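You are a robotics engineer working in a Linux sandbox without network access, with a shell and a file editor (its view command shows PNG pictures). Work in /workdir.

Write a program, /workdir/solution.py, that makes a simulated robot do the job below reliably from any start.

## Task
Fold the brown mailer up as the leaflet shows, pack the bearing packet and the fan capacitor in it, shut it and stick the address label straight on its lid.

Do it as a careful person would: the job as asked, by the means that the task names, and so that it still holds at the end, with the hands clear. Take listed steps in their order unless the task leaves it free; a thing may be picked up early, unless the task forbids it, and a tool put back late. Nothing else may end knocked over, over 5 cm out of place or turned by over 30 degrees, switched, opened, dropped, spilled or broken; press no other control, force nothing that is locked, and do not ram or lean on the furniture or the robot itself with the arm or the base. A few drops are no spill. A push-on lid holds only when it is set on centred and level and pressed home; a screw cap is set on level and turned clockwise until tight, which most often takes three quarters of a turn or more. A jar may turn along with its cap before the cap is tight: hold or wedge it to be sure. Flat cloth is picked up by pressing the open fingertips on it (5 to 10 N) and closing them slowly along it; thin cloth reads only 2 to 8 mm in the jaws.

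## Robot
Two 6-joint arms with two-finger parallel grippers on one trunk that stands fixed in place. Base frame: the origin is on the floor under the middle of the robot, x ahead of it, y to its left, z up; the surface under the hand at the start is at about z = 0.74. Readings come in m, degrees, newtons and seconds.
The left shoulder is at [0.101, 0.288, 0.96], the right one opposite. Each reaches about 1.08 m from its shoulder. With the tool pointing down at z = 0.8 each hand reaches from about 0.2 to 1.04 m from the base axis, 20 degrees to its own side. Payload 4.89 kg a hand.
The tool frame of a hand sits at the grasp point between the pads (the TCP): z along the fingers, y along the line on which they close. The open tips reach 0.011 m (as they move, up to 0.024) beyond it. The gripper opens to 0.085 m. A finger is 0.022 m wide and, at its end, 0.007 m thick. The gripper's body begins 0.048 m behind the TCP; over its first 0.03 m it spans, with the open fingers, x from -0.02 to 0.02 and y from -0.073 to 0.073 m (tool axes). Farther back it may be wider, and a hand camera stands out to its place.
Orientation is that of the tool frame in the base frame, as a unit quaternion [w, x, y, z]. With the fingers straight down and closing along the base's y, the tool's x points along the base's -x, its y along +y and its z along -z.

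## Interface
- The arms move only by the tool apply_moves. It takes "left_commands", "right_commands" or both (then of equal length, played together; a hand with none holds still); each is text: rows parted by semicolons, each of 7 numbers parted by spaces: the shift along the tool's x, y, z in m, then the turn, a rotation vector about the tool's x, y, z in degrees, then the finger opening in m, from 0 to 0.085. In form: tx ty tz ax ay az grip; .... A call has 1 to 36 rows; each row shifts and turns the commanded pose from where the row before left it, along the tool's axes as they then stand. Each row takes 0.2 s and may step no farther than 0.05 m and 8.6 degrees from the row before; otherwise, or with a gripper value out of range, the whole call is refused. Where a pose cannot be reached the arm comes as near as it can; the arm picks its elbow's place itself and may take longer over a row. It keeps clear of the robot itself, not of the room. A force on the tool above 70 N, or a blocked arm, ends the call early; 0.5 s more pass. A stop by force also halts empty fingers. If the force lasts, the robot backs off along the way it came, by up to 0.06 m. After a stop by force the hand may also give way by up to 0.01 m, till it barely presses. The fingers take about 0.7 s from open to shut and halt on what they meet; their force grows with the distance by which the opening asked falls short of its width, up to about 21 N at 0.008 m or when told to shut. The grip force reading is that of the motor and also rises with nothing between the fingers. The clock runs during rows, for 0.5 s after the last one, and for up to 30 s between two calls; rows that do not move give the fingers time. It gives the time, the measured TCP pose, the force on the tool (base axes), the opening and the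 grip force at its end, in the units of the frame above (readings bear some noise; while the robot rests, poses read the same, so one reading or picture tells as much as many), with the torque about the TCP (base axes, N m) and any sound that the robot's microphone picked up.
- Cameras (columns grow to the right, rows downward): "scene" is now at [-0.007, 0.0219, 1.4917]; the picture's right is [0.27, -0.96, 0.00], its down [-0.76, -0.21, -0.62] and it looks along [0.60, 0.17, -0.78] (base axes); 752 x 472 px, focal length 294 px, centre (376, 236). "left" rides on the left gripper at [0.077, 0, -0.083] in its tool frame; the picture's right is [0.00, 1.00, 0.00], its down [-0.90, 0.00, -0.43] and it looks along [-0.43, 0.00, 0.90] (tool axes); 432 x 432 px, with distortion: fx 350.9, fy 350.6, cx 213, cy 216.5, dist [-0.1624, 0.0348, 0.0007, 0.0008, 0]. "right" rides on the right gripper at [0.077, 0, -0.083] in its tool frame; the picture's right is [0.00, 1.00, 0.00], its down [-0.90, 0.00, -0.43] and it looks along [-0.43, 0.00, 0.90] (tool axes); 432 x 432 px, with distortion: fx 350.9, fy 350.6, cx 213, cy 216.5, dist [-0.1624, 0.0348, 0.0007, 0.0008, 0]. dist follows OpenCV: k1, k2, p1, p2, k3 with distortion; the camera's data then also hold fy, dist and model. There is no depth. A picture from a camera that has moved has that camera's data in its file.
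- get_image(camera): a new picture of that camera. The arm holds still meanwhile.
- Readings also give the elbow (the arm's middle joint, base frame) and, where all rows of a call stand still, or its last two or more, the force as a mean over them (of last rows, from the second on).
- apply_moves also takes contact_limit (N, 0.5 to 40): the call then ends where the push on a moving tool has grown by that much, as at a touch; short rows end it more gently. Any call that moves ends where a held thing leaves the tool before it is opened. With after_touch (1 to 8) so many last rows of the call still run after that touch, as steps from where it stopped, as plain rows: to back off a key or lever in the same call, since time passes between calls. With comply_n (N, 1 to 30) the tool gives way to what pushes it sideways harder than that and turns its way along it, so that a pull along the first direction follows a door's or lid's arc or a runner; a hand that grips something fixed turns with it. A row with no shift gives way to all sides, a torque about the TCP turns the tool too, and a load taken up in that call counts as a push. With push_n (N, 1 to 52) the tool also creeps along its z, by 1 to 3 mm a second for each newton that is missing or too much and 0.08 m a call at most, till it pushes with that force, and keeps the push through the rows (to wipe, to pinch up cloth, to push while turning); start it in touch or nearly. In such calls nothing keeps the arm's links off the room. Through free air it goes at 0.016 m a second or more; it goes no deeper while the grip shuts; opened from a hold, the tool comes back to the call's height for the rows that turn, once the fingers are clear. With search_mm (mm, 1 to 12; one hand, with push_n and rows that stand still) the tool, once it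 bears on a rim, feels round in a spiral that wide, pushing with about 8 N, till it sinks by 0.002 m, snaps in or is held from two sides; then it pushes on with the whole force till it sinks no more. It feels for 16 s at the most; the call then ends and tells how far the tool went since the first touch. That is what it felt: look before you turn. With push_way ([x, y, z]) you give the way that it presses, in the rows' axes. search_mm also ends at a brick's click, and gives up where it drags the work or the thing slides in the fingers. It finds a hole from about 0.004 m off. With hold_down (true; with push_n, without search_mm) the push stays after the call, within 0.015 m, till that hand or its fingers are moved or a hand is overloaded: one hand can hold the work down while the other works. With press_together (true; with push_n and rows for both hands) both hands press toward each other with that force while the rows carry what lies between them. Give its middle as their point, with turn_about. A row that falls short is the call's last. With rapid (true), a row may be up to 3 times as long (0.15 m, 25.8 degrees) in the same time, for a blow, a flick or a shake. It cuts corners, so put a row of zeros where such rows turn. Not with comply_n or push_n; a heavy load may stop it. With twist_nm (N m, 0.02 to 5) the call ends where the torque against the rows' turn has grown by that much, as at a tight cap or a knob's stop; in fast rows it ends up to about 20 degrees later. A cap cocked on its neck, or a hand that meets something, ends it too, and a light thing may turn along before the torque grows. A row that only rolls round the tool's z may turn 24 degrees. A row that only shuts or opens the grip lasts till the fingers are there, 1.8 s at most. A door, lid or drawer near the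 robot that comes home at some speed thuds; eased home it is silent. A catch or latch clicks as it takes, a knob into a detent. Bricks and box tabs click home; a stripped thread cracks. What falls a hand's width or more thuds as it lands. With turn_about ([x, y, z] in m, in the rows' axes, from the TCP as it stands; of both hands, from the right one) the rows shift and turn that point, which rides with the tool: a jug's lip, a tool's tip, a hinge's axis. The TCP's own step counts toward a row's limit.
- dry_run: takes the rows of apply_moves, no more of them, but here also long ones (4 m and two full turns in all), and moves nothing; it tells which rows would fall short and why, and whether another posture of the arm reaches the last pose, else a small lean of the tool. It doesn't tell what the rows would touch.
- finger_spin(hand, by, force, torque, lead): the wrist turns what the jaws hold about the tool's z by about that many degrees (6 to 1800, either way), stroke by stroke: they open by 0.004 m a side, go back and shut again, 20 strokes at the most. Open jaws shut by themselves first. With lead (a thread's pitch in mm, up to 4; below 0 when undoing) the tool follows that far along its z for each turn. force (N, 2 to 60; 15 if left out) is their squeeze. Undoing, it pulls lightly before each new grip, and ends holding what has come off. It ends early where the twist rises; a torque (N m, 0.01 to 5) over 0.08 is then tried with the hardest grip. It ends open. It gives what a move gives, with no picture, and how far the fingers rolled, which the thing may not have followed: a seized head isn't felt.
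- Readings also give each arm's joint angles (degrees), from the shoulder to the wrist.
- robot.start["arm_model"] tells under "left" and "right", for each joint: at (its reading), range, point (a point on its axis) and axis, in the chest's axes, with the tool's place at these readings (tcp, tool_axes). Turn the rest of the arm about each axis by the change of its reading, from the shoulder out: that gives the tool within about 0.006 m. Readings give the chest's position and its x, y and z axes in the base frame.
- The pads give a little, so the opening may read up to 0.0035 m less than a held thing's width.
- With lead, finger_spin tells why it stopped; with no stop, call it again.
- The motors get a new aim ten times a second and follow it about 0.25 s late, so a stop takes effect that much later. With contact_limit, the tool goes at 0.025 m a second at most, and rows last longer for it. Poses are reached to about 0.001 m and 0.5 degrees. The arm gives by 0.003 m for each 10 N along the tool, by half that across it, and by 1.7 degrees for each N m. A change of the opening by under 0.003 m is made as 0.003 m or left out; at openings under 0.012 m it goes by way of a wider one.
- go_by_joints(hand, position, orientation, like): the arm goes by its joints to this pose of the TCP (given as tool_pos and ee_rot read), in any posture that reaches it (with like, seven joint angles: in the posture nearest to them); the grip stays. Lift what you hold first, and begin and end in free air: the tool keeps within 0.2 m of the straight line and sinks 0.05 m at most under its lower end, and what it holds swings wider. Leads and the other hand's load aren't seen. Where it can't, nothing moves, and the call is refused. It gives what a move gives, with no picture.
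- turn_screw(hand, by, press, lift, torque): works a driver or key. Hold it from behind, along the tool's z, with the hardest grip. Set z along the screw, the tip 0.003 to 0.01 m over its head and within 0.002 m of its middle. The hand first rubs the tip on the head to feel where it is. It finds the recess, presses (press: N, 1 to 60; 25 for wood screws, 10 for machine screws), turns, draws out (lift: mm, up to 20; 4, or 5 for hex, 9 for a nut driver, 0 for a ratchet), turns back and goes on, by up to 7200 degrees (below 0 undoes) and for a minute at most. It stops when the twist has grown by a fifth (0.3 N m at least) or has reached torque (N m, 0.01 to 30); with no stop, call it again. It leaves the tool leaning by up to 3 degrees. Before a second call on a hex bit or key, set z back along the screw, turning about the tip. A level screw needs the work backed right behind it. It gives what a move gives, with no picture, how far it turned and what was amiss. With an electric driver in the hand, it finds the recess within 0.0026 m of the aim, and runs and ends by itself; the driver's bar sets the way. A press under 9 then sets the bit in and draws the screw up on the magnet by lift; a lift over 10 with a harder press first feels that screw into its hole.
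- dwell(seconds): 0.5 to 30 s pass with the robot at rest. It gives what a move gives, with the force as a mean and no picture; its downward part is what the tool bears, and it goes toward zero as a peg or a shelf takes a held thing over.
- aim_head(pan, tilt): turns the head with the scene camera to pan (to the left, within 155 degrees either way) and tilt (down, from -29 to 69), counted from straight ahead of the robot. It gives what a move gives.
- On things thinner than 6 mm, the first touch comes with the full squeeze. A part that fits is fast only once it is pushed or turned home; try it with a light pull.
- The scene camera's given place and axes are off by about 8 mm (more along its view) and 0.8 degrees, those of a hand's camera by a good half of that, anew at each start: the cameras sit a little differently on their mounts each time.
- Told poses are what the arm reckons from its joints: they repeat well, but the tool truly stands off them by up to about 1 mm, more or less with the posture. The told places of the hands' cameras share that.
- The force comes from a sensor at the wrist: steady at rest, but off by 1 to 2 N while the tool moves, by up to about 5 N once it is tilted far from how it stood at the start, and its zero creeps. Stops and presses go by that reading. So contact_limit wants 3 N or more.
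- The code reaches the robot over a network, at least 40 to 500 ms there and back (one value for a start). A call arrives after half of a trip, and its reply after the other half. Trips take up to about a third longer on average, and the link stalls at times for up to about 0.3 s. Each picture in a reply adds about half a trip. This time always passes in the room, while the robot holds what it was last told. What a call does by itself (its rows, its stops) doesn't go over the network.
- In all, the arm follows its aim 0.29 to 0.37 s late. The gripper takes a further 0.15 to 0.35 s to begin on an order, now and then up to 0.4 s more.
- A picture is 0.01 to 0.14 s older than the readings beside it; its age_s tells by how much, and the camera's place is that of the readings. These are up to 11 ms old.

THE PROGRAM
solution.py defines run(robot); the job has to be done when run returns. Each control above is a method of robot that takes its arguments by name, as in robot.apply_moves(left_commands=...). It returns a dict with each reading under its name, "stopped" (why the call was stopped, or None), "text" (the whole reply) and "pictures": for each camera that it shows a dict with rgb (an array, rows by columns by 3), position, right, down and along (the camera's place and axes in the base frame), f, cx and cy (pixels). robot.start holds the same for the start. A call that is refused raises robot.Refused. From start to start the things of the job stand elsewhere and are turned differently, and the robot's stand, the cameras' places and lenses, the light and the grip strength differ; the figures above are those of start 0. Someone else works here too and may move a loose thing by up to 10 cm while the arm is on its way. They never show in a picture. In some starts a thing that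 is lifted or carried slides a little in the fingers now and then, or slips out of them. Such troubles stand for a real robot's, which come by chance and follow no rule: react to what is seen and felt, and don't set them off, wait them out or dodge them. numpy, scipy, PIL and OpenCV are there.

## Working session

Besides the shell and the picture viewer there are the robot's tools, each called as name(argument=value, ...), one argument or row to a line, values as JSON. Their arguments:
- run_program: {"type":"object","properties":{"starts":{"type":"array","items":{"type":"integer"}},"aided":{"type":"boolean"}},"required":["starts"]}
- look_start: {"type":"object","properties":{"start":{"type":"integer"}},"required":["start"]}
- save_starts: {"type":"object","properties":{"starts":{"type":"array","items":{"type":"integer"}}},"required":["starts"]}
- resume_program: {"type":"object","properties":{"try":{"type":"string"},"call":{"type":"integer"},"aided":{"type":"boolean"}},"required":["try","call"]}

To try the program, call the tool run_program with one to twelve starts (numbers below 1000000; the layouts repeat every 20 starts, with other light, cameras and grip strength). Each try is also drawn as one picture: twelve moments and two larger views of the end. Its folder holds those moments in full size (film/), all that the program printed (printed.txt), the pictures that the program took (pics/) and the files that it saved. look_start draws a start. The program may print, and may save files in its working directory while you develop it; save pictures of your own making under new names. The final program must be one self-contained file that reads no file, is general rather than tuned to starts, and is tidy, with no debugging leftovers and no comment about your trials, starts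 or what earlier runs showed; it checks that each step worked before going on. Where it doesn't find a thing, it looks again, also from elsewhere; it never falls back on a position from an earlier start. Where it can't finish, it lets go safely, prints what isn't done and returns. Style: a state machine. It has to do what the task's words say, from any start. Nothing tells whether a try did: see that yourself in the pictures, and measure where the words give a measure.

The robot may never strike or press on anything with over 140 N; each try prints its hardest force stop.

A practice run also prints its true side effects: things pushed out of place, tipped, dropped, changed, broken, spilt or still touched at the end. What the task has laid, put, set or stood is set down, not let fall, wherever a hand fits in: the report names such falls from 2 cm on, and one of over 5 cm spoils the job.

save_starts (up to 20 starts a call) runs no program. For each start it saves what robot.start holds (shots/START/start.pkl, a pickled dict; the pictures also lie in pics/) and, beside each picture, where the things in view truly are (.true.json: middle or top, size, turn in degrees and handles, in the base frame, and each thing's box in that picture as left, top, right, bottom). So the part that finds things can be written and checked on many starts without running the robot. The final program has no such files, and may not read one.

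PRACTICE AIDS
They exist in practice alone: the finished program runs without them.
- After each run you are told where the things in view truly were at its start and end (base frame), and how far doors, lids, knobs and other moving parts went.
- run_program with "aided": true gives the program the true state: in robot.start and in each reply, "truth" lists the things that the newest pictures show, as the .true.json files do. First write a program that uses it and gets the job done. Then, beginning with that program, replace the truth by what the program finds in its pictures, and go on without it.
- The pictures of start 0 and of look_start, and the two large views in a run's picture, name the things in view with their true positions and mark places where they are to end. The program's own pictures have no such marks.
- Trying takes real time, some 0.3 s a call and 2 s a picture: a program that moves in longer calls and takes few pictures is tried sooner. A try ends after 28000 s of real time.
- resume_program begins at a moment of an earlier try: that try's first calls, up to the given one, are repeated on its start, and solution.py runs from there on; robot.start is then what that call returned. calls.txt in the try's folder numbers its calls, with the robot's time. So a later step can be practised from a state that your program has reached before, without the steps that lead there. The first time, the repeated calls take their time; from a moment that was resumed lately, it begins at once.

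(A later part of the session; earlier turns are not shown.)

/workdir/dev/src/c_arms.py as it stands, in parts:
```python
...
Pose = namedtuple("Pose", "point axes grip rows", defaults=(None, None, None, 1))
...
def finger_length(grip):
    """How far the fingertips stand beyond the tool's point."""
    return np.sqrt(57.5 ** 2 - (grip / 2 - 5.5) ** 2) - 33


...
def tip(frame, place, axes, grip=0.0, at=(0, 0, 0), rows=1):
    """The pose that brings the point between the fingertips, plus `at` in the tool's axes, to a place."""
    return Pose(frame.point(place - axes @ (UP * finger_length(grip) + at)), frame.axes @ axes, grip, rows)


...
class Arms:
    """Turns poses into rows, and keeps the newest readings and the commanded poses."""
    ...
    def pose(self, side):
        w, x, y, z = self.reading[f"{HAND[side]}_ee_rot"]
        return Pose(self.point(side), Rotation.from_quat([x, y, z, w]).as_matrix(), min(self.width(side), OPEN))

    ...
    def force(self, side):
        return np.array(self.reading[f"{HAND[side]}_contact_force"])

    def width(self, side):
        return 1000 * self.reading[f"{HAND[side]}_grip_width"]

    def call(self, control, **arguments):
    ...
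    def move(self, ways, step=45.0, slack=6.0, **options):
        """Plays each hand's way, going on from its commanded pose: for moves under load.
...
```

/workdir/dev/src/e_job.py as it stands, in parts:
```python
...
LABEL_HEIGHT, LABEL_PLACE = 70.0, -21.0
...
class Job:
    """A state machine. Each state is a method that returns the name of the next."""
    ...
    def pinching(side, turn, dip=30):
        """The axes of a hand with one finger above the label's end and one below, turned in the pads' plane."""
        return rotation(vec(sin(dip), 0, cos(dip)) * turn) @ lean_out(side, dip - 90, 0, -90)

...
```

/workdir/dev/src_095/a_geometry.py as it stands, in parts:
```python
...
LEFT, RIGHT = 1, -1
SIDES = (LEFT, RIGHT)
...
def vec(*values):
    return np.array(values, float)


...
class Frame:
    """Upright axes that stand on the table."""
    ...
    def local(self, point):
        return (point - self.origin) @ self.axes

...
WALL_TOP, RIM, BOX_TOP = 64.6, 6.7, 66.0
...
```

View /workdir/dev/v.png

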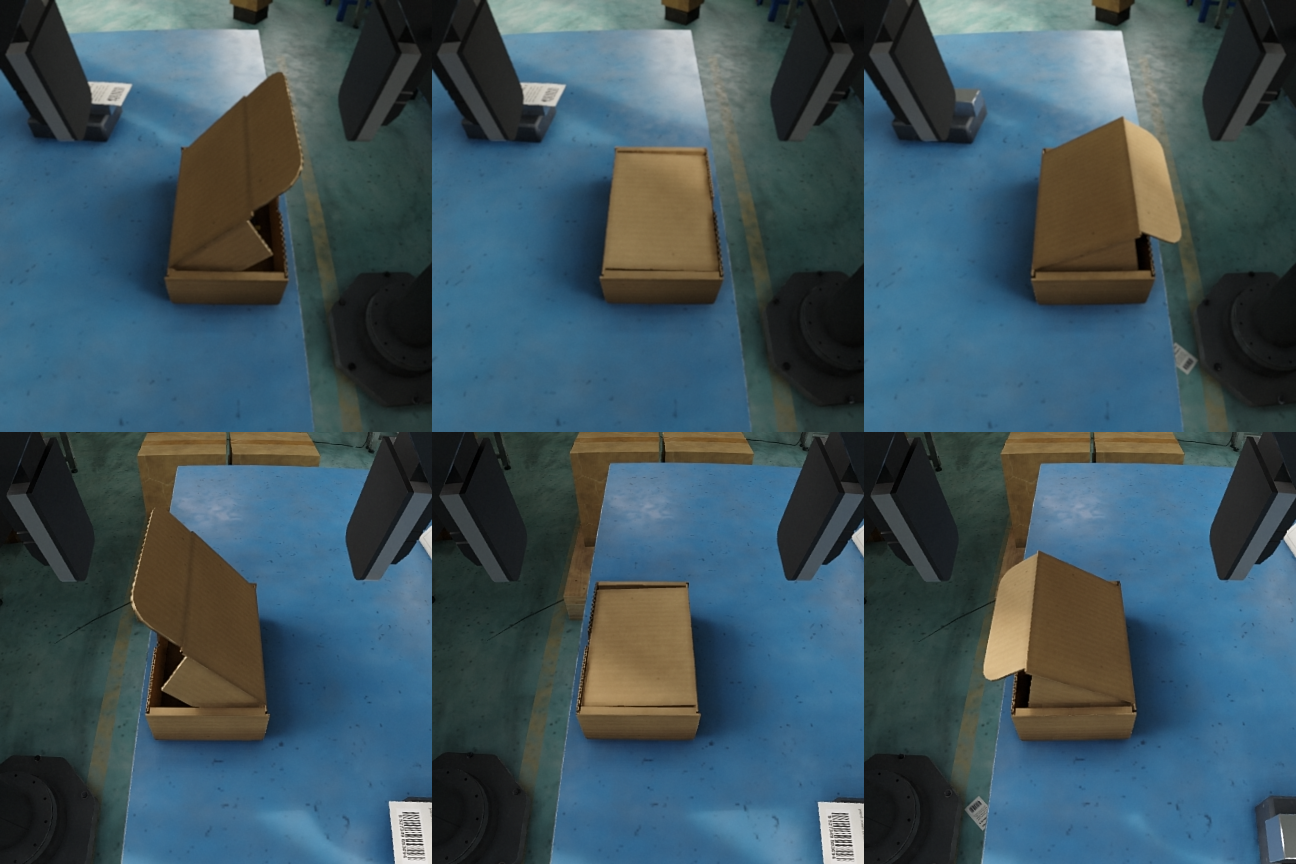

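run_program(
  starts=[125,122],
  aided=true,
)

```text
start 125: the program ran to its end; ended at 863 s after 415 calls; force stops 0; side effects: none; picture: runs/102_start125/film.png
truly, at the start (base frame, m): brown mailer middle [0.65, 0.256, 0.741], turned -100.0 degrees; bearing packet middle [0.669, 0.552, 0.749], turned -132.0 degrees; brown mailer inside top [0.654, 0.256, 0.743], turned -100.0 degrees; fan capacitor middle [0.881, 0.46, 0.749], turned 125.0 degrees; address label middle [0.792, -0.137, 0.81], turned -97.0 degrees; brown mailer left inner wall middle [0.685, 0.452, 0.741], turned to 0.0 degrees (shut 90.0, open 0.0); brown mailer right inner wall middle [0.615, 0.06, 0.741], turned to 0.0 degrees (shut 90.0, open 0.0); brown mailer left front ear middle [0.581, 0.393, 0.741], turned to -0.0 degrees (shut 90.0, open 0.0); brown mailer left wall top middle [0.679, 0.419, 0.741], turned to 0.0 degrees (shut 90.0, open 0.0); brown mailer right wall top middle [0.621, 0.094, 0.741], turned to 0.0 degrees (shut 90.0, open 0.0); brown mailer left outer wall middle [0.672, 0.384, 0.741], turned to 0.0 degrees (shut 90.0, open 0.0); brown mailer right outer wall middle [0.627, 0.128, 0.741], turned to 0.0 degrees (shut 90.0, open 0.0); brown mailer right back ear middle [0.719, 0.12, 0.741], turned to 0.0 degrees (shut 90.0, open 0.0); label feeder middle [0.847, -0.144, 0.792], turned -97.0 degrees; brown mailer right front ear middle [0.538, 0.152, 0.741], turned to -0.0 degrees (shut 90.0, open 0.0); brown mailer right lid wing middle [0.813, 0.115, 0.741], turned to 0.0 degrees (shut 90.0, open 0.0)
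truly, at the end (base frame, m): address label middle [0.589, 0.066, 0.804], turned -90.0 degrees; brown mailer left wall top middle [0.591, 0.184, 0.805], turned to 82.7 degrees (shut 90.0, open 0.0); brown mailer left outer wall middle [0.591, 0.187, 0.773], turned to 89.6 degrees (shut 90.0, open 0.0); brown mailer left inner wall middle [0.591, 0.18, 0.774], turned to 96.6 degrees (shut 90.0, open 0.0); brown mailer left lid wing middle [0.592, 0.176, 0.779], turned to 89.0 degrees (shut 90.0, open 0.0)
truly, parts that move: brown mailer left inner wall turns from 90 (shut) to 0 (open) degrees: 0 at the start, 0 to 99.8 on the way, 96.6 at the end; brown mailer right inner wall turns from 90 (shut) to 0 (open) degrees: 0 at the start, 0 to 99 on the way, 96.2 at the end; brown mailer left front ear turns from 90 (shut) to 0 (open) degrees: -0 at the start, -32.7 to 143.8 on the way, 89.5 at the end; brown mailer left wall top turns from 90 (shut) to 0 (open) degrees: 0 at the start, 0 to 97.5 on the way, 82.7 at the end; brown mailer right wall top turns from 90 (shut) to 0 (open) degrees: 0 at the start, 0 to 99.5 on the way, 83.1 at the end; brown mailer left outer wall turns from 90 (shut) to 0 (open) degrees: 0 at the start, 0 to 90.3 on the way, 89.6 at the end; brown mailer right outer wall turns from 90 (shut) to 0 (open) degrees: 0 at the start, -0.2 to 90.3 on the way, 89.6 at the end; brown mailer right back ear turns from 90 (shut) to 0 (open) degrees: 0 at the start, -34.4 to 144.2 on the way, 89.6 at the end

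start 122: the program ran to its end; ended at 990 s after 430 calls; force stops 0; side effects: none; picture: runs/102_start122/film.png
truly, at the start (base frame, m): brown mailer middle [0.589, 0.108, 0.741], turned 167.0 degrees; bearing packet middle [0.444, 0.358, 0.749], turned 59.0 degrees; brown mailer inside top [0.588, 0.104, 0.743], turned 167.0 degrees; fan capacitor middle [0.431, 0.257, 0.749], turned -53.0 degrees; address label middle [0.721, -0.198, 0.81], turned -126.0 degrees; brown mailer tuck flap middle [0.529, -0.158, 0.741], turned to -0.0 degrees (shut 90.0, open 0.0); brown mailer lid middle [0.548, -0.072, 0.741], turned to -0.0 degrees (shut 90.0, open 0.0); brown mailer left lid wing middle [0.656, -0.098, 0.741], turned to 0.0 degrees (shut 90.0, open 0.0); brown mailer right lid wing middle [0.44, -0.049, 0.741], turned to 0.0 degrees (shut 90.0, open 0.0); brown mailer back wall middle [0.568, 0.017, 0.741], turned to -0.0 degrees (shut 90.0, open 0.0); brown mailer front wall middle [0.609, 0.198, 0.741], turned to 0.0 degrees (shut 90.0, open 0.0); brown mailer left back ear middle [0.688, -0.009, 0.741], turned to 0.0 degrees (shut 90.0, open 0.0); brown mailer right back ear middle [0.449, 0.045, 0.741], turned to 0.0 degrees (shut 90.0, open 0.0); label feeder middle [0.765, -0.23, 0.792], turned -126.0 degrees; brown mailer right front ear middle [0.49, 0.224, 0.741], turned to -0.0 degrees (shut 90.0, open 0.0); brown mailer left front ear middle [0.729, 0.17, 0.741], turned to -0.0 degrees (shut 90.0, open 0.0)
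truly, at the end (base frame, m): address label middle [0.55, 0.067, 0.804], turned -89.0 degrees; brown mailer left wall top middle [0.549, 0.186, 0.805], turned to 82.7 degrees (shut 90.0, open 0.0); brown mailer left outer wall middle [0.549, 0.19, 0.773], turned to 89.6 degrees (shut 90.0, open 0.0); brown mailer left inner wall middle [0.549, 0.183, 0.774], turned to 96.6 degrees (shut 90.0, open 0.0); brown mailer left lid wing middle [0.55, 0.179, 0.779], turned to 89.0 degrees (shut 90.0, open 0.0)
truly, parts that move: brown mailer tuck flap turns from 90 (shut) to 0 (open) degrees: -0 at the start, -0 to 109.7 on the way, 88.4 at the end; brown mailer lid turns from 90 (shut) to 0 (open) degrees: -0 at the start, -0 to 91.2 on the way, 91.2 at the end; brown mailer left lid wing turns from 90 (shut) to 0 (open) degrees: 0 at the start, 0 to 95.7 on the way, 89 at the end; brown mailer right lid wing turns from 90 (shut) to 0 (open) degrees: 0 at the start, 0 to 94.1 on the way, 89 at the end; brown mailer back wall turns from 90 (shut) to 0 (open) degrees: -0 at the start, -0.5 to 148.9 on the way, 91 at the end; brown mailer front wall turns from 90 (shut) to 0 (open) degrees: 0 at the start, -1.5 to 148.4 on the way, 89.3 at the end; brown mailer left back ear turns from 90 (shut) to 0 (open) degrees: 0 at the start, -30.9 to 143.1 on the way, 89.6 at the end; brown mailer right back ear turns from 90 (shut) to 0 (open) degrees: 0 at the start, -30.9 to 143.6 on the way, 89.6 at the end
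```

```bash
cd /workdir; cp runs/101_start125/pics/396_left.png /tmp/a.png; python3 - <<'E'
import cv2,numpy as np
d='runs/101_start125/pics/'
names=['387_right','391_right','396_left']
ims=[cv2.imread(d+n+'.png')[::-1,::-1] for n in names]
cv2.imwrite('dev/v.png',np.hstack(ims))
E
```

```text
(no output)
```

View /workdir/dev/v.png

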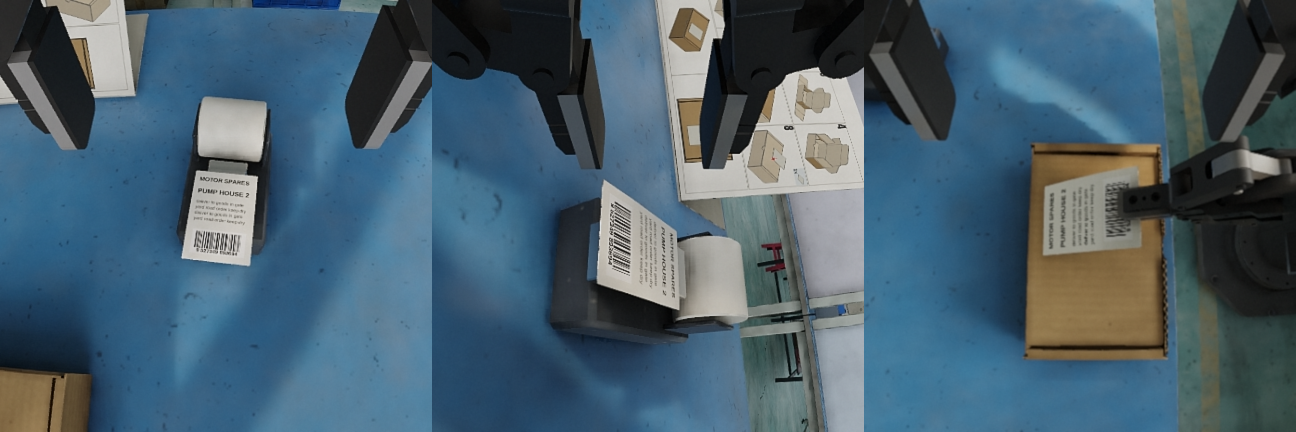

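```bash
cd /workdir; dev/l 'lay_label|held' 102 | cut -c1-220; cat > solution.py <<'E'
import numpy as np,cv2
def run(robot):
    r=robot.start
    for k in ('left_tool_pos','left_contact_force','right_tool_pos','right_contact_force','right_grip_width','stopped','heard'): print(k,r.get(k))
    ims=[]
    for c in('scene','left','right'):
        q=robot.get_image(camera=c);cv2.imwrite(c+'.png',q['pictures'][c]['rgb'][:,:,::-1])
        print([(t['name'],t.get('now') or t['centre']) for t in q.get('truth') or [] if t['name'] in('brown mailer lid','address label','brown mailer tuck flap')])
E
```

```text
== 102_start122
#206 [467] fold_side_wall:1356 l:-0.5,77.8,42.2 F=0,-1,2 w=44.5 r:3.2,-30.4,5.2 F=-2,-4,30 STOP stopped in row 8 (left hand): the held thing left the tool; the comman | Lt=90 Li=30
#208 [471] fold_side_wall:1356 l:-0.4,86.2,30.6 F=-1,-0,1 w=28.8 r:3.3,-30.4,5.2 F=-1,-4,30 STOP stopped in row 8 (left hand): the held thing left the tool; the comman | B=85 Lt=95 Lo=89 Li=55
#232 [536] fold_side_wall:1356 l:7.5,40.0,4.3 F=-3,2,29 r:0.1,-86.2,31.4 F=-1,1,1 w=28.5 STOP stopped in row 8 (right hand): the held thing left the tool; the comma | Ri=52
#234 [539] fold_side_wall:1356 l:7.6,40.0,4.3 F=-3,3,29 r:-0.1,-87.3,30.1 F=-0,-0,1 w=24.5 STOP stopped in row 4 (right hand): the held thing left the tool; the comma | Ri=57
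STATE lay_label call 371
#372 [861] look_at_held_label:1758 l:14.7,-16.5,274.6 F=0,0,0 w=85.0 r:-15.1,-20.5,128.9 F=-0,-2,-1 w=0.5 | label@559,70,110,-89,37
   SEEN held label (np.float64(0.2311541703898175), array([2.89094904, 1.21421282, 0.        ]))
#374 [866] lay_label:1790 r:-26.5,-22.5,74.7 F=-1,-3,-1 w=0.5 | label@552,67,74,-89,1
#375 [869] lay_label:1791 l:24.6,-21.9,78.5 F=-1,1,1
#376 [872] lay_label:1792 l:25.2,-21.5,68.4 F=-1,1,2 STOP stopped in row 14 (left hand): the force on the tool changed by as muc | label@552,67,73,-89,5
#377 [874] lay_label:1793 l:25.2,-21.4,67.9 F=-2,2,6
#378 [880] lay_label:1796 l:25.3,-21.3,67.9 F=-2,2,6 r:-88.3,-23.3,99.3 F=-1,-2,-1 w=8.0 | label@550,67,66,-89,5
#379 [881] lay_label:1797 l:24.0,-20.9,95.7 F=-1,2,1 | label@550,67,64,-89,2
END done {'survey': 1, 'bring_to_edge': 4, 'inspect': 4, 'fold_back_wall': 1, 'fold_front_wall': 1, 'fold_ears': 2, 'fold_side_wall': 2, 'move_box': 2, 'pack': 3, 'fold_wings': 1, 'shut_lid': 1, 'peel_label': 1, 'lay_lab
== 102_start125
#190 [388] fold_side_wall:1356 l:-0.6,85.0,32.7 F=3,1,0 w=28.4 r:2.7,-29.8,5.4 F=-3,-3,28 STOP stopped in row 5 (left hand): the held thing left the tool; the comman | Li=53 Lt=95
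#192 [392] fold_side_wall:1356 l:0.4,88.3,26.4 F=1,0,-1 w=23.9 r:2.7,-29.8,5.4 F=-3,-2,29 STOP stopped in row 7 (left hand): the held thing left the tool; the comman | Li=61 Lt=97 F=86
#214 [451] fold_side_wall:1356 l:7.2,39.8,4.1 F=-2,-0,29 r:0.0,-78.7,39.0 F=1,0,1 w=44.4 STOP stopped in row 8 (right hand): the held thing left the tool; the comma | Ri=25 Rt=99
#216 [455] fold_side_wall:1356 l:7.2,39.8,4.1 F=-2,-0,30 r:0.6,-85.6,31.6 F=2,1,0 w=28.4 STOP stopped in row 8 (right hand): the held thing left the tool; the comma | Ri=49
#218 [459] fold_side_wall:1356 l:7.3,39.8,4.1 F=-3,0,30 r:-0.4,-87.9,25.1 F=3,0,0 w=23.9 STOP stopped in row 8 (right hand): the held thing left the tool; the comma | Ri=60
STATE lay_label call 356
#357 [749] look_at_held_label:1758 l:15.0,-16.2,274.8 F=0,-0,0 w=85.0 r:-14.8,-21.1,130.1 F=1,1,-1 w=0.4 | label@598,69,112,-90,37
   SEEN held label (np.float64(-1.2868562572580244), array([ 3.99838873, -0.04541135,  0.        ]))
#359 [754] lay_label:1790 r:-27.4,-20.8,74.5 F=1,1,-1 w=0.4 | label@591,67,74,-90,1
#360 [756] lay_label:1791 l:25.4,-20.7,78.9 F=-1,2,1
#361 [760] lay_label:1792 l:25.0,-21.4,68.3 F=-1,1,2 STOP stopped in row 15 (left hand): the force on the tool changed by as muc | label@591,66,74,-90,5
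#362 [761] lay_label:1793 l:25.1,-21.4,67.8 F=-2,1,8
#363 [766] lay_label:1796 l:25.3,-21.2,67.7 F=-2,2,8 r:-89.9,-21.4,100.8 F=1,1,-1 w=8.0 | label@589,66,64,-90,2
#364 [767] lay_label:1797 l:25.0,-21.1,95.0 F=-0,2,0
END done {'survey': 1, 'bring_to_edge': 3, 'inspect': 4, 'fold_back_wall': 1, 'fold_front_wall': 1, 'fold_ears': 2, 'fold_side_wall': 2, 'move_box': 2, 'pack': 3, 'fold_wings': 1, 'shut_lid': 1, 'peel_label': 1, 'lay_lab
```

resume_program(
  try="101_start125",
  call=363,
  aided=true,
)

```text
start 125: the program ran to its end; ended at 757 s after 3 calls; force stops 0; side effects: spares box lid is still touched; picture: runs/103_start125/film.png
truly, at the start (base frame, m): brown mailer middle [0.65, 0.256, 0.741], turned -100.0 degrees; bearing packet middle [0.669, 0.552, 0.749], turned -132.0 degrees; brown mailer inside top [0.654, 0.256, 0.743], turned -100.0 degrees; fan capacitor middle [0.881, 0.46, 0.749], turned 125.0 degrees; address label middle [0.792, -0.137, 0.81], turned -97.0 degrees; brown mailer left inner wall middle [0.685, 0.452, 0.741], turned to 0.0 degrees (shut 90.0, open 0.0); brown mailer right inner wall middle [0.615, 0.06, 0.741], turned to 0.0 degrees (shut 90.0, open 0.0); brown mailer left front ear middle [0.581, 0.393, 0.741], turned to -0.0 degrees (shut 90.0, open 0.0); brown mailer left wall top middle [0.679, 0.419, 0.741], turned to 0.0 degrees (shut 90.0, open 0.0); brown mailer right wall top middle [0.621, 0.094, 0.741], turned to 0.0 degrees (shut 90.0, open 0.0); brown mailer left outer wall middle [0.672, 0.384, 0.741], turned to 0.0 degrees (shut 90.0, open 0.0); brown mailer right outer wall middle [0.627, 0.128, 0.741], turned to 0.0 degrees (shut 90.0, open 0.0); brown mailer right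 back ear middle [0.719, 0.12, 0.741], turned to 0.0 degrees (shut 90.0, open 0.0); label feeder middle [0.847, -0.144, 0.792], turned -97.0 degrees; brown mailer right front ear middle [0.538, 0.152, 0.741], turned to -0.0 degrees (shut 90.0, open 0.0); brown mailer right lid wing middle [0.813, 0.115, 0.741], turned to 0.0 degrees (shut 90.0, open 0.0)
truly, at the end (base frame, m): brown mailer middle [0.59, 0.09, 0.741], turned -91.0 degrees; address label middle [0.541, 0.059, 0.813], turned -89.0 degrees; brown mailer lid middle [0.591, 0.09, 0.802], turned to 91.6 degrees (shut 90.0, open 0.0); brown mailer back wall middle [0.651, 0.09, 0.773], turned to 90.4 degrees (shut 90.0, open 0.0); brown mailer right wall top middle [0.589, -0.005, 0.805], turned to 83.0 degrees (shut 90.0, open 0.0); brown mailer right lid wing middle [0.59, 0.003, 0.779], turned to 88.8 degrees (shut 90.0, open 0.0); brown mailer front wall middle [0.526, 0.091, 0.773], turned to 85.3 degrees (shut 90.0, open 0.0); brown mailer right inner wall middle [0.589, -0.001, 0.774], turned to 96.5 degrees (shut 90.0, open 0.0); brown mailer tuck flap middle [0.531, 0.091, 0.772], turned to 87.5 degrees (shut 90.0, open 0.0); brown mailer right outer wall middle [0.589, -0.008, 0.773], turned to 89.6 degrees (shut 90.0, open 0.0); brown mailer left wall top middle [0.591, 0.186, 0.805], turned to 81.8 degrees (shut 90.0, open 0.0); brown mailer right front ear middle [0.552, -0.004, 0.774], turned to 89.5 degrees (shut 90.0, open 0.0); brown mailer left inner wall middle [0.591, 0.182, 0.774], turned to 97.5 degrees (shut 90.0, open 0.0); label feeder middle [0.847, -0.144, 0.792], turned -97.0 degrees
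truly, parts that move: brown mailer left inner wall turns from 90 (shut) to 0 (open) degrees: 0 at the start, 0 to 102 on the way, 97.5 at the end; brown mailer right inner wall turns from 90 (shut) to 0 (open) degrees: 0 at the start, 0 to 99.1 on the way, 96.5 at the end; brown mailer left front ear turns from 90 (shut) to 0 (open) degrees: -0 at the start, -29.9 to 143 on the way, 89.5 at the end; brown mailer left wall top turns from 90 (shut) to 0 (open) degrees: 0 at the start, 0 to 95.2 on the way, 81.8 at the end; brown mailer right wall top turns from 90 (shut) to 0 (open) degrees: 0 at the start, 0 to 99.6 on the way, 83 at the end; brown mailer left outer wall turns from 90 (shut) to 0 (open) degrees: 0 at the start, 0 to 90.3 on the way, 89.6 at the end; brown mailer right outer wall turns from 90 (shut) to 0 (open) degrees: 0 at the start, -0.2 to 90.4 on the way, 89.6 at the end; brown mailer right back ear turns from 90 (shut) to 0 (open) degrees: 0 at the start, -31.9 to 144.1 on the way, 89.6 at the end
left_tool_pos [0.6192, 0.0747, 0.8297]
left_contact_force [-0.8, 2.3, 5.7]
right_tool_pos [0.4746, 0.0688, 0.8522]
right_contact_force [1.2, 0.4, -1.0]
right_grip_width 0.008
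stopped None
heard None
[('address label', [0.541, 0.059, 0.813]), ('brown mailer lid', 91.6), ('brown mailer tuck flap', 87.5)]
[('address label', [0.541, 0.059, 0.813]), ('brown mailer lid', 91.6), ('brown mailer tuck flap', 87.5)]
[('address label', [0.541, 0.059, 0.813]), ('brown mailer lid', 91.6), ('brown mailer tuck flap', 87.5)]
```

```bash
cd /workdir; python3 - <<'E'
import cv2,numpy as np
d='runs/103_start125/'
s=cv2.imread(d+'scene.png');s=cv2.resize(s[200:340,330:470],(432,432),interpolation=cv2.INTER_CUBIC)
ims=[s]+[cv2.imread(d+n+'.png')[::-1,::-1] for n in('left','right')]
cv2.imwrite('dev/v.png',np.hstack(ims))
E
grep -n "LABEL" dev/src/a_geometry.py
```

```text
108:LABEL_FREE, LABEL_DROOP = 71.0, 37.0
179:LABEL = Shape("white", 0.2, 4, {"label": Panel(rectangle(90, 60))})
180:STUCK_LABEL = Shape("white on card", 0.2, 4, LABEL.panels)
181:HELD_LABEL = Shape("white on card", 0.2, 4, {
183:    "label": Panel(symmetric([(0, 30), (LABEL_FREE, 30)]), "pinch", np.zeros(3), UP)}, sides=3)
```

View /workdir/dev/v.png

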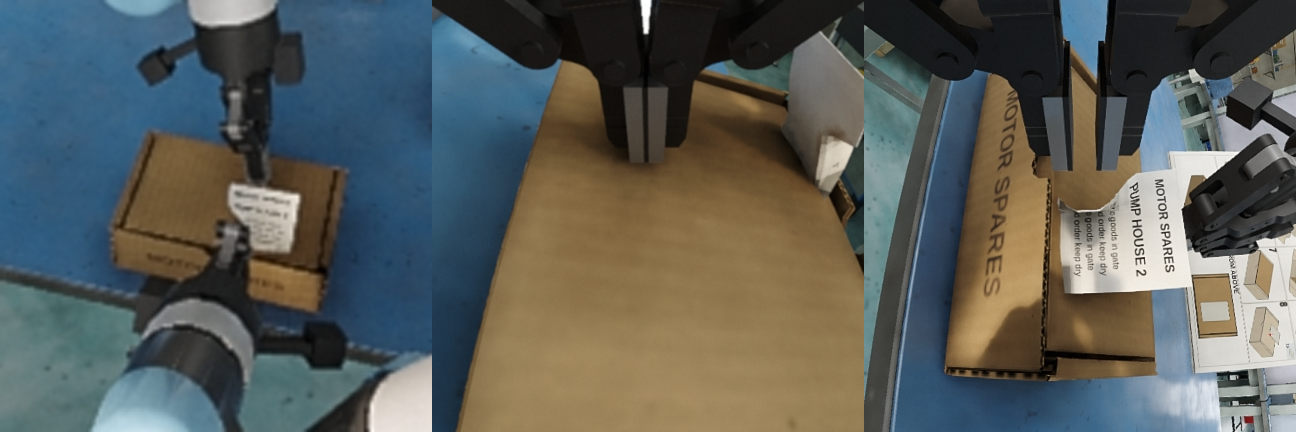

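```bash
cd /workdir; cat dev/src/*.py > solution.py; cat >> solution.py <<'E'
def run(robot):
    a=Arms(robot);fr=Frame(591,89,0)
    def snap(k):
        for c in('left','right'):
            q=a.call('get_image',camera=c);cv2.imwrite(f'{c}{k}.png',q['pictures'][c]['rgb'][:,:,::-1])
        P={s:a.pose(s) for s in SIDES}
        print(k,[np.round(fr.local(P[s].point+P[s].axes[:,2]*finger_length(max(P[s].grip,0))),1) for s in SIDES],a.force(LEFT),a.force(RIGHT),round(a.width(RIGHT),1),[(t['name'][-5:],t.get('now') or t['centre'],t.get('tilt')) for t in q.get('truth') or [] if t['name'] in('brown mailer lid','address label')])
    snap(0)
    p=a.aim[RIGHT].point
    for k,(u,z) in enumerate(((0.5,3),(-5.5,3),(-11.5,3),(-20,3),(-29.5,3))):
        a.move({RIGHT:[Pose(p+vec(u,0,z),None,8.0,3)]});snap(k+1)
E
```

```text
(no output)
```

resume_program(
  try="101_start125",
  call=362,
  aided=true,
)

```text
start 125: the program ran to its end; ended at 760 s after 17 calls; force stops 0; side effects: spares label is still touched; spares box lid is still touched; picture: runs/104_start125/film.png
truly, at the start (base frame, m): brown mailer middle [0.65, 0.256, 0.741], turned -100.0 degrees; bearing packet middle [0.669, 0.552, 0.749], turned -132.0 degrees; brown mailer inside top [0.654, 0.256, 0.743], turned -100.0 degrees; fan capacitor middle [0.881, 0.46, 0.749], turned 125.0 degrees; address label middle [0.792, -0.137, 0.81], turned -97.0 degrees; brown mailer left inner wall middle [0.685, 0.452, 0.741], turned to 0.0 degrees (shut 90.0, open 0.0); brown mailer right inner wall middle [0.615, 0.06, 0.741], turned to 0.0 degrees (shut 90.0, open 0.0); brown mailer left front ear middle [0.581, 0.393, 0.741], turned to -0.0 degrees (shut 90.0, open 0.0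); brown mailer left wall top middle [0.679, 0.419, 0.741], turned to 0.0 degrees (shut 90.0, open 0.0); brown mailer right wall top middle [0.621, 0.094, 0.741], turned to 0.0 degrees (shut 90.0, open 0.0); brown mailer left outer wall middle [0.672, 0.384, 0.741], turned to 0.0 degrees (shut 90.0, open 0.0); brown mailer right outer wall middle [0.627, 0.128, 0.741], turned to 0.0 degrees (shut 90.0, open 0.0); brown mailer right back ear middle [0.719, 0.12, 0.741], turned to 0.0 degrees (shut 90.0, open 0.0); label feeder middle [0.847, -0.144, 0.792], turned -97.0 degrees; brown mailer right front ear middle [0.538, 0.152, 0.741], turned to -0.0 degrees (shut 90.0, open 0.0); brown mailer right lid wing middle [0.813, 0.115, 0.741], turned to 0.0 degrees (shut 90.0, open 0.0)
truly, at the end (base frame, m): brown mailer middle [0.59, 0.09, 0.741], turned -91.0 degrees; address label middle [0.588, 0.067, 0.805], turned -91.0 degrees; brown mailer lid middle [0.59, 0.09, 0.802], turned to 91.4 degrees (shut 90.0, open 0.0); brown mailer front wall middle [0.528, 0.091, 0.773], turned to 89.3 degrees (shut 90.0, open 0.0); brown mailer tuck flap middle [0.531, 0.091, 0.772], turned to 88.2 degrees (shut 90.0, open 0.0); brown mailer back wall middle [0.651, 0.09, 0.773], turned to 90.9 degrees (shut 90.0, open 0.0); brown mailer right wall top middle [0.589, -0.005, 0.805], turned to 82.5 degrees (shut 90.0, open 0.0); brown mailer right lid wing middle [0.589, 0.003, 0.779], turned to 89.0 degrees (shut 90.0, open 0.0); brown mailer right inner wall middle [0.589, -0.001, 0.774], turned to 96.8 degrees (shut 90.0, open 0.0); brown mailer right front ear middle [0.554, -0.004, 0.772], turned to 89.5 degrees (shut 90.0, open 0.0); brown mailer right outer wall middle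 [0.589, -0.008, 0.773], turned to 89.6 degrees (shut 90.0, open 0.0); brown mailer left wall top middle [0.591, 0.186, 0.805], turned to 81.4 degrees (shut 90.0, open 0.0); brown mailer left inner wall middle [0.591, 0.182, 0.774], turned to 97.8 degrees (shut 90.0, open 0.0); label feeder middle [0.847, -0.144, 0.792], turned -97.0 degrees
truly, parts that move: brown mailer left inner wall turns from 90 (shut) to 0 (open) degrees: 0 at the start, 0 to 102 on the way, 97.8 at the end; brown mailer right inner wall turns from 90 (shut) to 0 (open) degrees: 0 at the start, 0 to 99.1 on the way, 96.8 at the end; brown mailer left front ear turns from 90 (shut) to 0 (open) degrees: -0 at the start, -29.9 to 143 on the way, 89.5 at the end; brown mailer left wall top turns from 90 (shut) to 0 (open) degrees: 0 at the start, 0 to 95.2 on the way, 81.4 at the end; brown mailer right wall top turns from 90 (shut) to 0 (open) degrees: 0 at the start, 0 to 99.6 on the way, 82.5 at the end; brown mailer left outer wall turns from 90 (shut) to 0 (open) degrees: 0 at the start, 0 to 90.3 on the way, 89.6 at the end; brown mailer right outer wall turns from 90 (shut) to 0 (open) degrees: 0 at the start, -0.2 to 90.4 on the way, 89.6 at the end; brown mailer right back ear turns from 90 (shut) to 0 (open) degrees: 0 at the start, -31.9 to 144.1 on the way, 89.6 at the end
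0 [array([ 21.9, -20.3,  67.9]), array([-32.6, -21.8,  74.6])] [-1.5  2.1  7.1] [ 0.4  0.6 -2.4] 0.4 [('label', [0.589, 0.067, 0.813], 2), ('r lid', 90.9, None)]
1 [array([ 22. , -20.2,  67.8]), array([-32.4, -21.8,  77.1])] [-2.3  1.7  7.8] [ 0.9  0.2 -0.9] 8.0 [('label', [0.589, 0.067, 0.812], 2), ('r lid', 91.1, None)]
2 [array([ 22. , -20.2,  67.7]), array([-37.7, -21.5,  77.1])] [-2.3  1.7  8.1] [ 1.4  0.5 -1.1] 8.0 [('label', [0.588, 0.067, 0.811], 2), ('r lid', 91.2, None)]
3 [array([ 22.1, -20.2,  67.7]), array([-44.1, -21.9,  77.7])] [-1.7  1.3  6.2] [ 1.2  0.4 -0.9] 8.0 [('label', [0.587, 0.067, 0.805], 1), ('r lid', 91.3, None)]
4 [array([ 22.2, -20.2,  67.7]), array([-52.3, -22.5,  77.3])] [-2.2  1.7  7.2] [ 1.7  0.4 -1.1] 8.0 [('label', [0.587, 0.067, 0.805], 1), ('r lid', 91.3, None)]
5 [array([ 22.2, -20.2,  67.7]), array([-61.2, -22.4,  77.9])] [-1.9  1.5  6. ] [ 1.   0.2 -0.7] 8.0 [('label', [0.588, 0.067, 0.805], 1), ('r lid', 91.4, None)]
```

```bash
cd /workdir; python3 - <<'E'
import cv2,numpy as np
d='runs/104_start125/'
rows=[np.hstack([cv2.imread(f'{d}{c}{k}.png')[::-1,::-1][30:330,40:432] for k in (0,1,2,3)]) for c in('left','right')]
cv2.imwrite('dev/v.png',np.vstack(rows))
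E
```

```text
(no output)
```

View /workdir/dev/v.png

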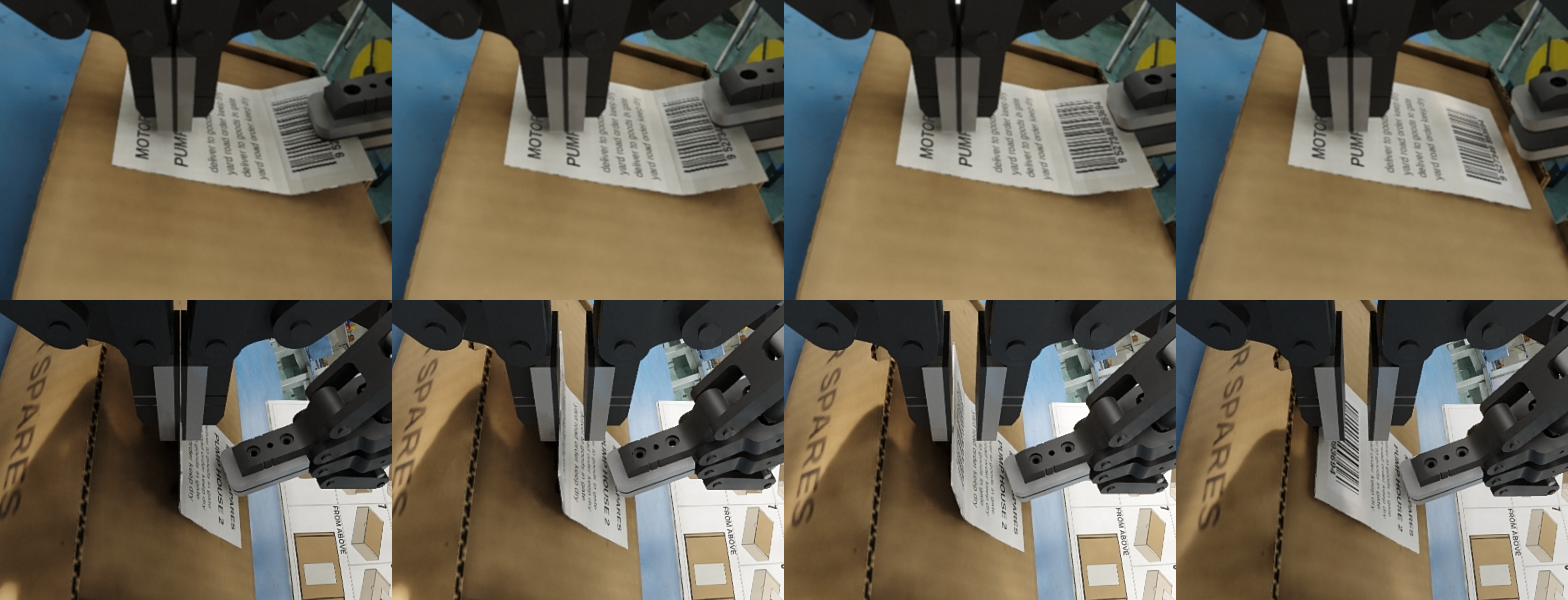

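```bash
cd /workdir; grep -n "^BOX_TOP\|BOX_TOP =" dev/src/a_geometry.py; cat > dev/probe.py <<'E'
def run(robot):
    a=Arms(robot);fr=Frame(590,90,-1);side=RIGHT;turn=-1.3;free=74.
    def snap(k):
        for c in('left','right'):
            q=a.call('get_image',camera=c);cv2.imwrite(f'{c}{k}.png',q['pictures'][c]['rgb'][:,:,::-1])
        P={s:a.pose(s) for s in SIDES}
        print(k,[np.round(fr.local(P[s].point+P[s].axes[:,2]*finger_length(max(P[s].grip,0))),1) for s in SIDES],a.force(LEFT),a.force(RIGHT),round(a.width(RIGHT),1),[(t['name'][-5:],t.get('now') or t['centre'],t.get('tilt')) for t in q.get('truth') or [] if t['name'] in('brown mailer lid','address label')])
    def at(z, grip=0.0, back=0.0, rows=3):
        z += 0.1 * abs(turn)
        u = 45 - np.sqrt(free ** 2 - min(z - BOX_TOP, 0.75 * free) ** 2) - back
        return tip(fr, vec(u, LABEL_PLACE, z), Job.pinching(side, turn), grip, rows=rows)
    a.aim[side]=at(75)
    PROBE(a,at,snap,side)
E
cat dev/src/*.py dev/probe.py > solution.py; cat >> solution.py <<'E'
def PROBE(a,at,snap,side):
    a.move({side: [at(78, 8, 0, 4), at(78, 8, 12, 4), at(78, 8, 30, 6), at(100, 8, 70, 6)]});print(a.reading['text']);snap(0)
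E
```

```text
106:WALL_TOP, RIM, BOX_TOP = 64.6, 6.7, 66.0
```

resume_program(
  try="101_start125",
  call=362,
  aided=true,
)

```text
start 125: the program ran to its end; ended at 757 s after 3 calls; force stops 0; side effects: spares label is still touched; spares box lid is still touched; picture: runs/105_start125/film.png
truly, at the start (base frame, m): brown mailer middle [0.65, 0.256, 0.741], turned -100.0 degrees; bearing packet middle [0.669, 0.552, 0.749], turned -132.0 degrees; brown mailer inside top [0.654, 0.256, 0.743], turned -100.0 degrees; fan capacitor middle [0.881, 0.46, 0.749], turned 125.0 degrees; address label middle [0.792, -0.137, 0.81], turned -97.0 degrees; brown mailer left inner wall middle [0.685, 0.452, 0.741], turned to 0.0 degrees (shut 90.0, open 0.0); brown mailer right inner wall middle [0.615, 0.06, 0.741], turned to 0.0 degrees (shut 90.0, open 0.0); brown mailer left front ear middle [0.581, 0.393, 0.741], turned to -0.0 degrees (shut 90.0, open 0.0); brown mailer left wall top middle [0.679, 0.419, 0.741], turned to 0.0 degrees (shut 90.0, open 0.0); brown mailer right wall top middle [0.621, 0.094, 0.741], turned to 0.0 degrees (shut 90.0, open 0.0); brown mailer left outer wall middle [0.672, 0.384, 0.741], turned to 0.0 degrees (shut 90.0, open 0.0); brown mailer right outer wall middle [0.627, 0.128, 0.741], turned to 0.0 degrees (shut 90.0, open 0.0); brown mailer right back ear middle [0.719, 0.12, 0.741], turned to 0.0 degrees (shut 90.0, open 0.0); label feeder middle [0.847, -0.144, 0.792], turned -97.0 degrees; brown mailer right front ear middle [0.538, 0.152, 0.741], turned to -0.0 degrees (shut 90.0, open 0.0); brown mailer right lid wing middle [0.813, 0.115, 0.741], turned to 0.0 degrees (shut 90.0, open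 0.0)
truly, at the end (base frame, m): brown mailer middle [0.59, 0.09, 0.741], turned -91.0 degrees; address label middle [0.587, 0.067, 0.805], turned -91.0 degrees; brown mailer lid middle [0.59, 0.09, 0.802], turned to 91.2 degrees (shut 90.0, open 0.0); brown mailer back wall middle [0.651, 0.09, 0.773], turned to 91.0 degrees (shut 90.0, open 0.0); brown mailer right wall top middle [0.589, -0.005, 0.805], turned to 82.5 degrees (shut 90.0, open 0.0); brown mailer right lid wing middle [0.589, 0.003, 0.779], turned to 89.0 degrees (shut 90.0, open 0.0); brown mailer front wall middle [0.528, 0.091, 0.773], turned to 89.2 degrees (shut 90.0, open 0.0); brown mailer right inner wall middle [0.589, -0.001, 0.774], turned to 96.7 degrees (shut 90.0, open 0.0); brown mailer tuck flap middle [0.531, 0.091, 0.772], turned to 88.4 degrees (shut 90.0, open 0.0); brown mailer right outer wall middle [0.588, -0.008, 0.773], turned to 89.6 degrees (shut 90.0, open 0.0); brown mailer left wall top middle [0.591, 0.186, 0.805], turned to 81.5 degrees (shut 90.0, open 0.0); brown mailer right front ear middle [0.554, -0.004, 0.772], turned to 89.5 degrees (shut 90.0, open 0.0); brown mailer left inner wall middle [0.591, 0.182, 0.774], turned to 97.8 degrees (shut 90.0, open 0.0); label feeder middle [0.847, -0.144, 0.792], turned -97.0 degrees
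truly, parts that move: brown mailer left inner wall turns from 90 (shut) to 0 (open) degrees: 0 at the start, 0 to 97.9 on the way, 97.8 at the end; brown mailer right inner wall turns from 90 (shut) to 0 (open) degrees: 0 at the start, 0 to 96.9 on the way, 96.7 at the end; brown mailer left front ear turns from 90 (shut) to 0 (open) degrees: -0 at the start, -0 to -0 on the way, -0 at the end; brown mailer left wall top turns from 90 (shut) to 0 (open) degrees: 0 at the start, 0 to 81.5 on the way, 81.5 at the end; brown mailer right wall top turns from 90 (shut) to 0 (open) degrees: 0 at the start, 0 to 82.5 on the way, 82.5 at the end; brown mailer left outer wall turns from 90 (shut) to 0 (open) degrees: 0 at the start, 0 to 0 on the way, 0 at the end; brown mailer right outer wall turns from 90 (shut) to 0 (open) degrees: 0 at the start, 0 to 89.6 on the way, 89.6 at the end; brown mailer right back ear turns from 90 (shut) to 0 (open) degrees: 0 at the start, 0 to 0 on the way, 0 at the end
clock: 756.8
left_tool_pos: [0.6194, 0.0748, 0.8303]
left_ee_rot: [-0.004, 0.697, 0.693, -0.184]
left_contact_force: [-2.2, 1.5, 7.6]
left_still pressing with: 7
left_torque: [-0.12, -0.07, 0.09]
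left_grip_width: 0.0
left_gripper_force: 24.5
left_joint angles: [13.3, 36.5, 0.0, 88.6, 113.1, 72.3, -78.9]
left_elbow: [0.3039, 0.3549, 1.3018]
right_tool_pos: [0.4751, 0.0676, 0.8529]
right_ee_rot: [0.345, -0.608, 0.619, -0.357]
right_contact_force: [1.3, 0.3, -1.3]
right_torque: [0.05, 0.02, 0.03]
right_grip_width: 0.008
right_gripper_force: 0.1
right_joint angles: [52.7, 43.9, 0.0, 113.3, 202.1, 134.4, -55.4]
right_elbow: [0.233, -0.1809, 1.2659]
right joints allow a turn about the tool's z of: [230.0, -120.0]
chest position: [-0.0002, 0.0001, 0.9601]
chest axes: [[1.0, 0.0, 0.0002], [0.0, 1.0, 0.0], [-0.0002, 0.0, 1.0]]
head pan, tilt: [15.8, 43.8]
0 [array([ 23.4, -20.8,  67.7]), array([-93.4, -24.6, 100.5])] [-2.2  1.5  7.6] [ 1.3  0.3 -1.3] 8.0 [('label', [0.587, 0.067, 0.805], 2), ('r lid', 91.2, None)]
```

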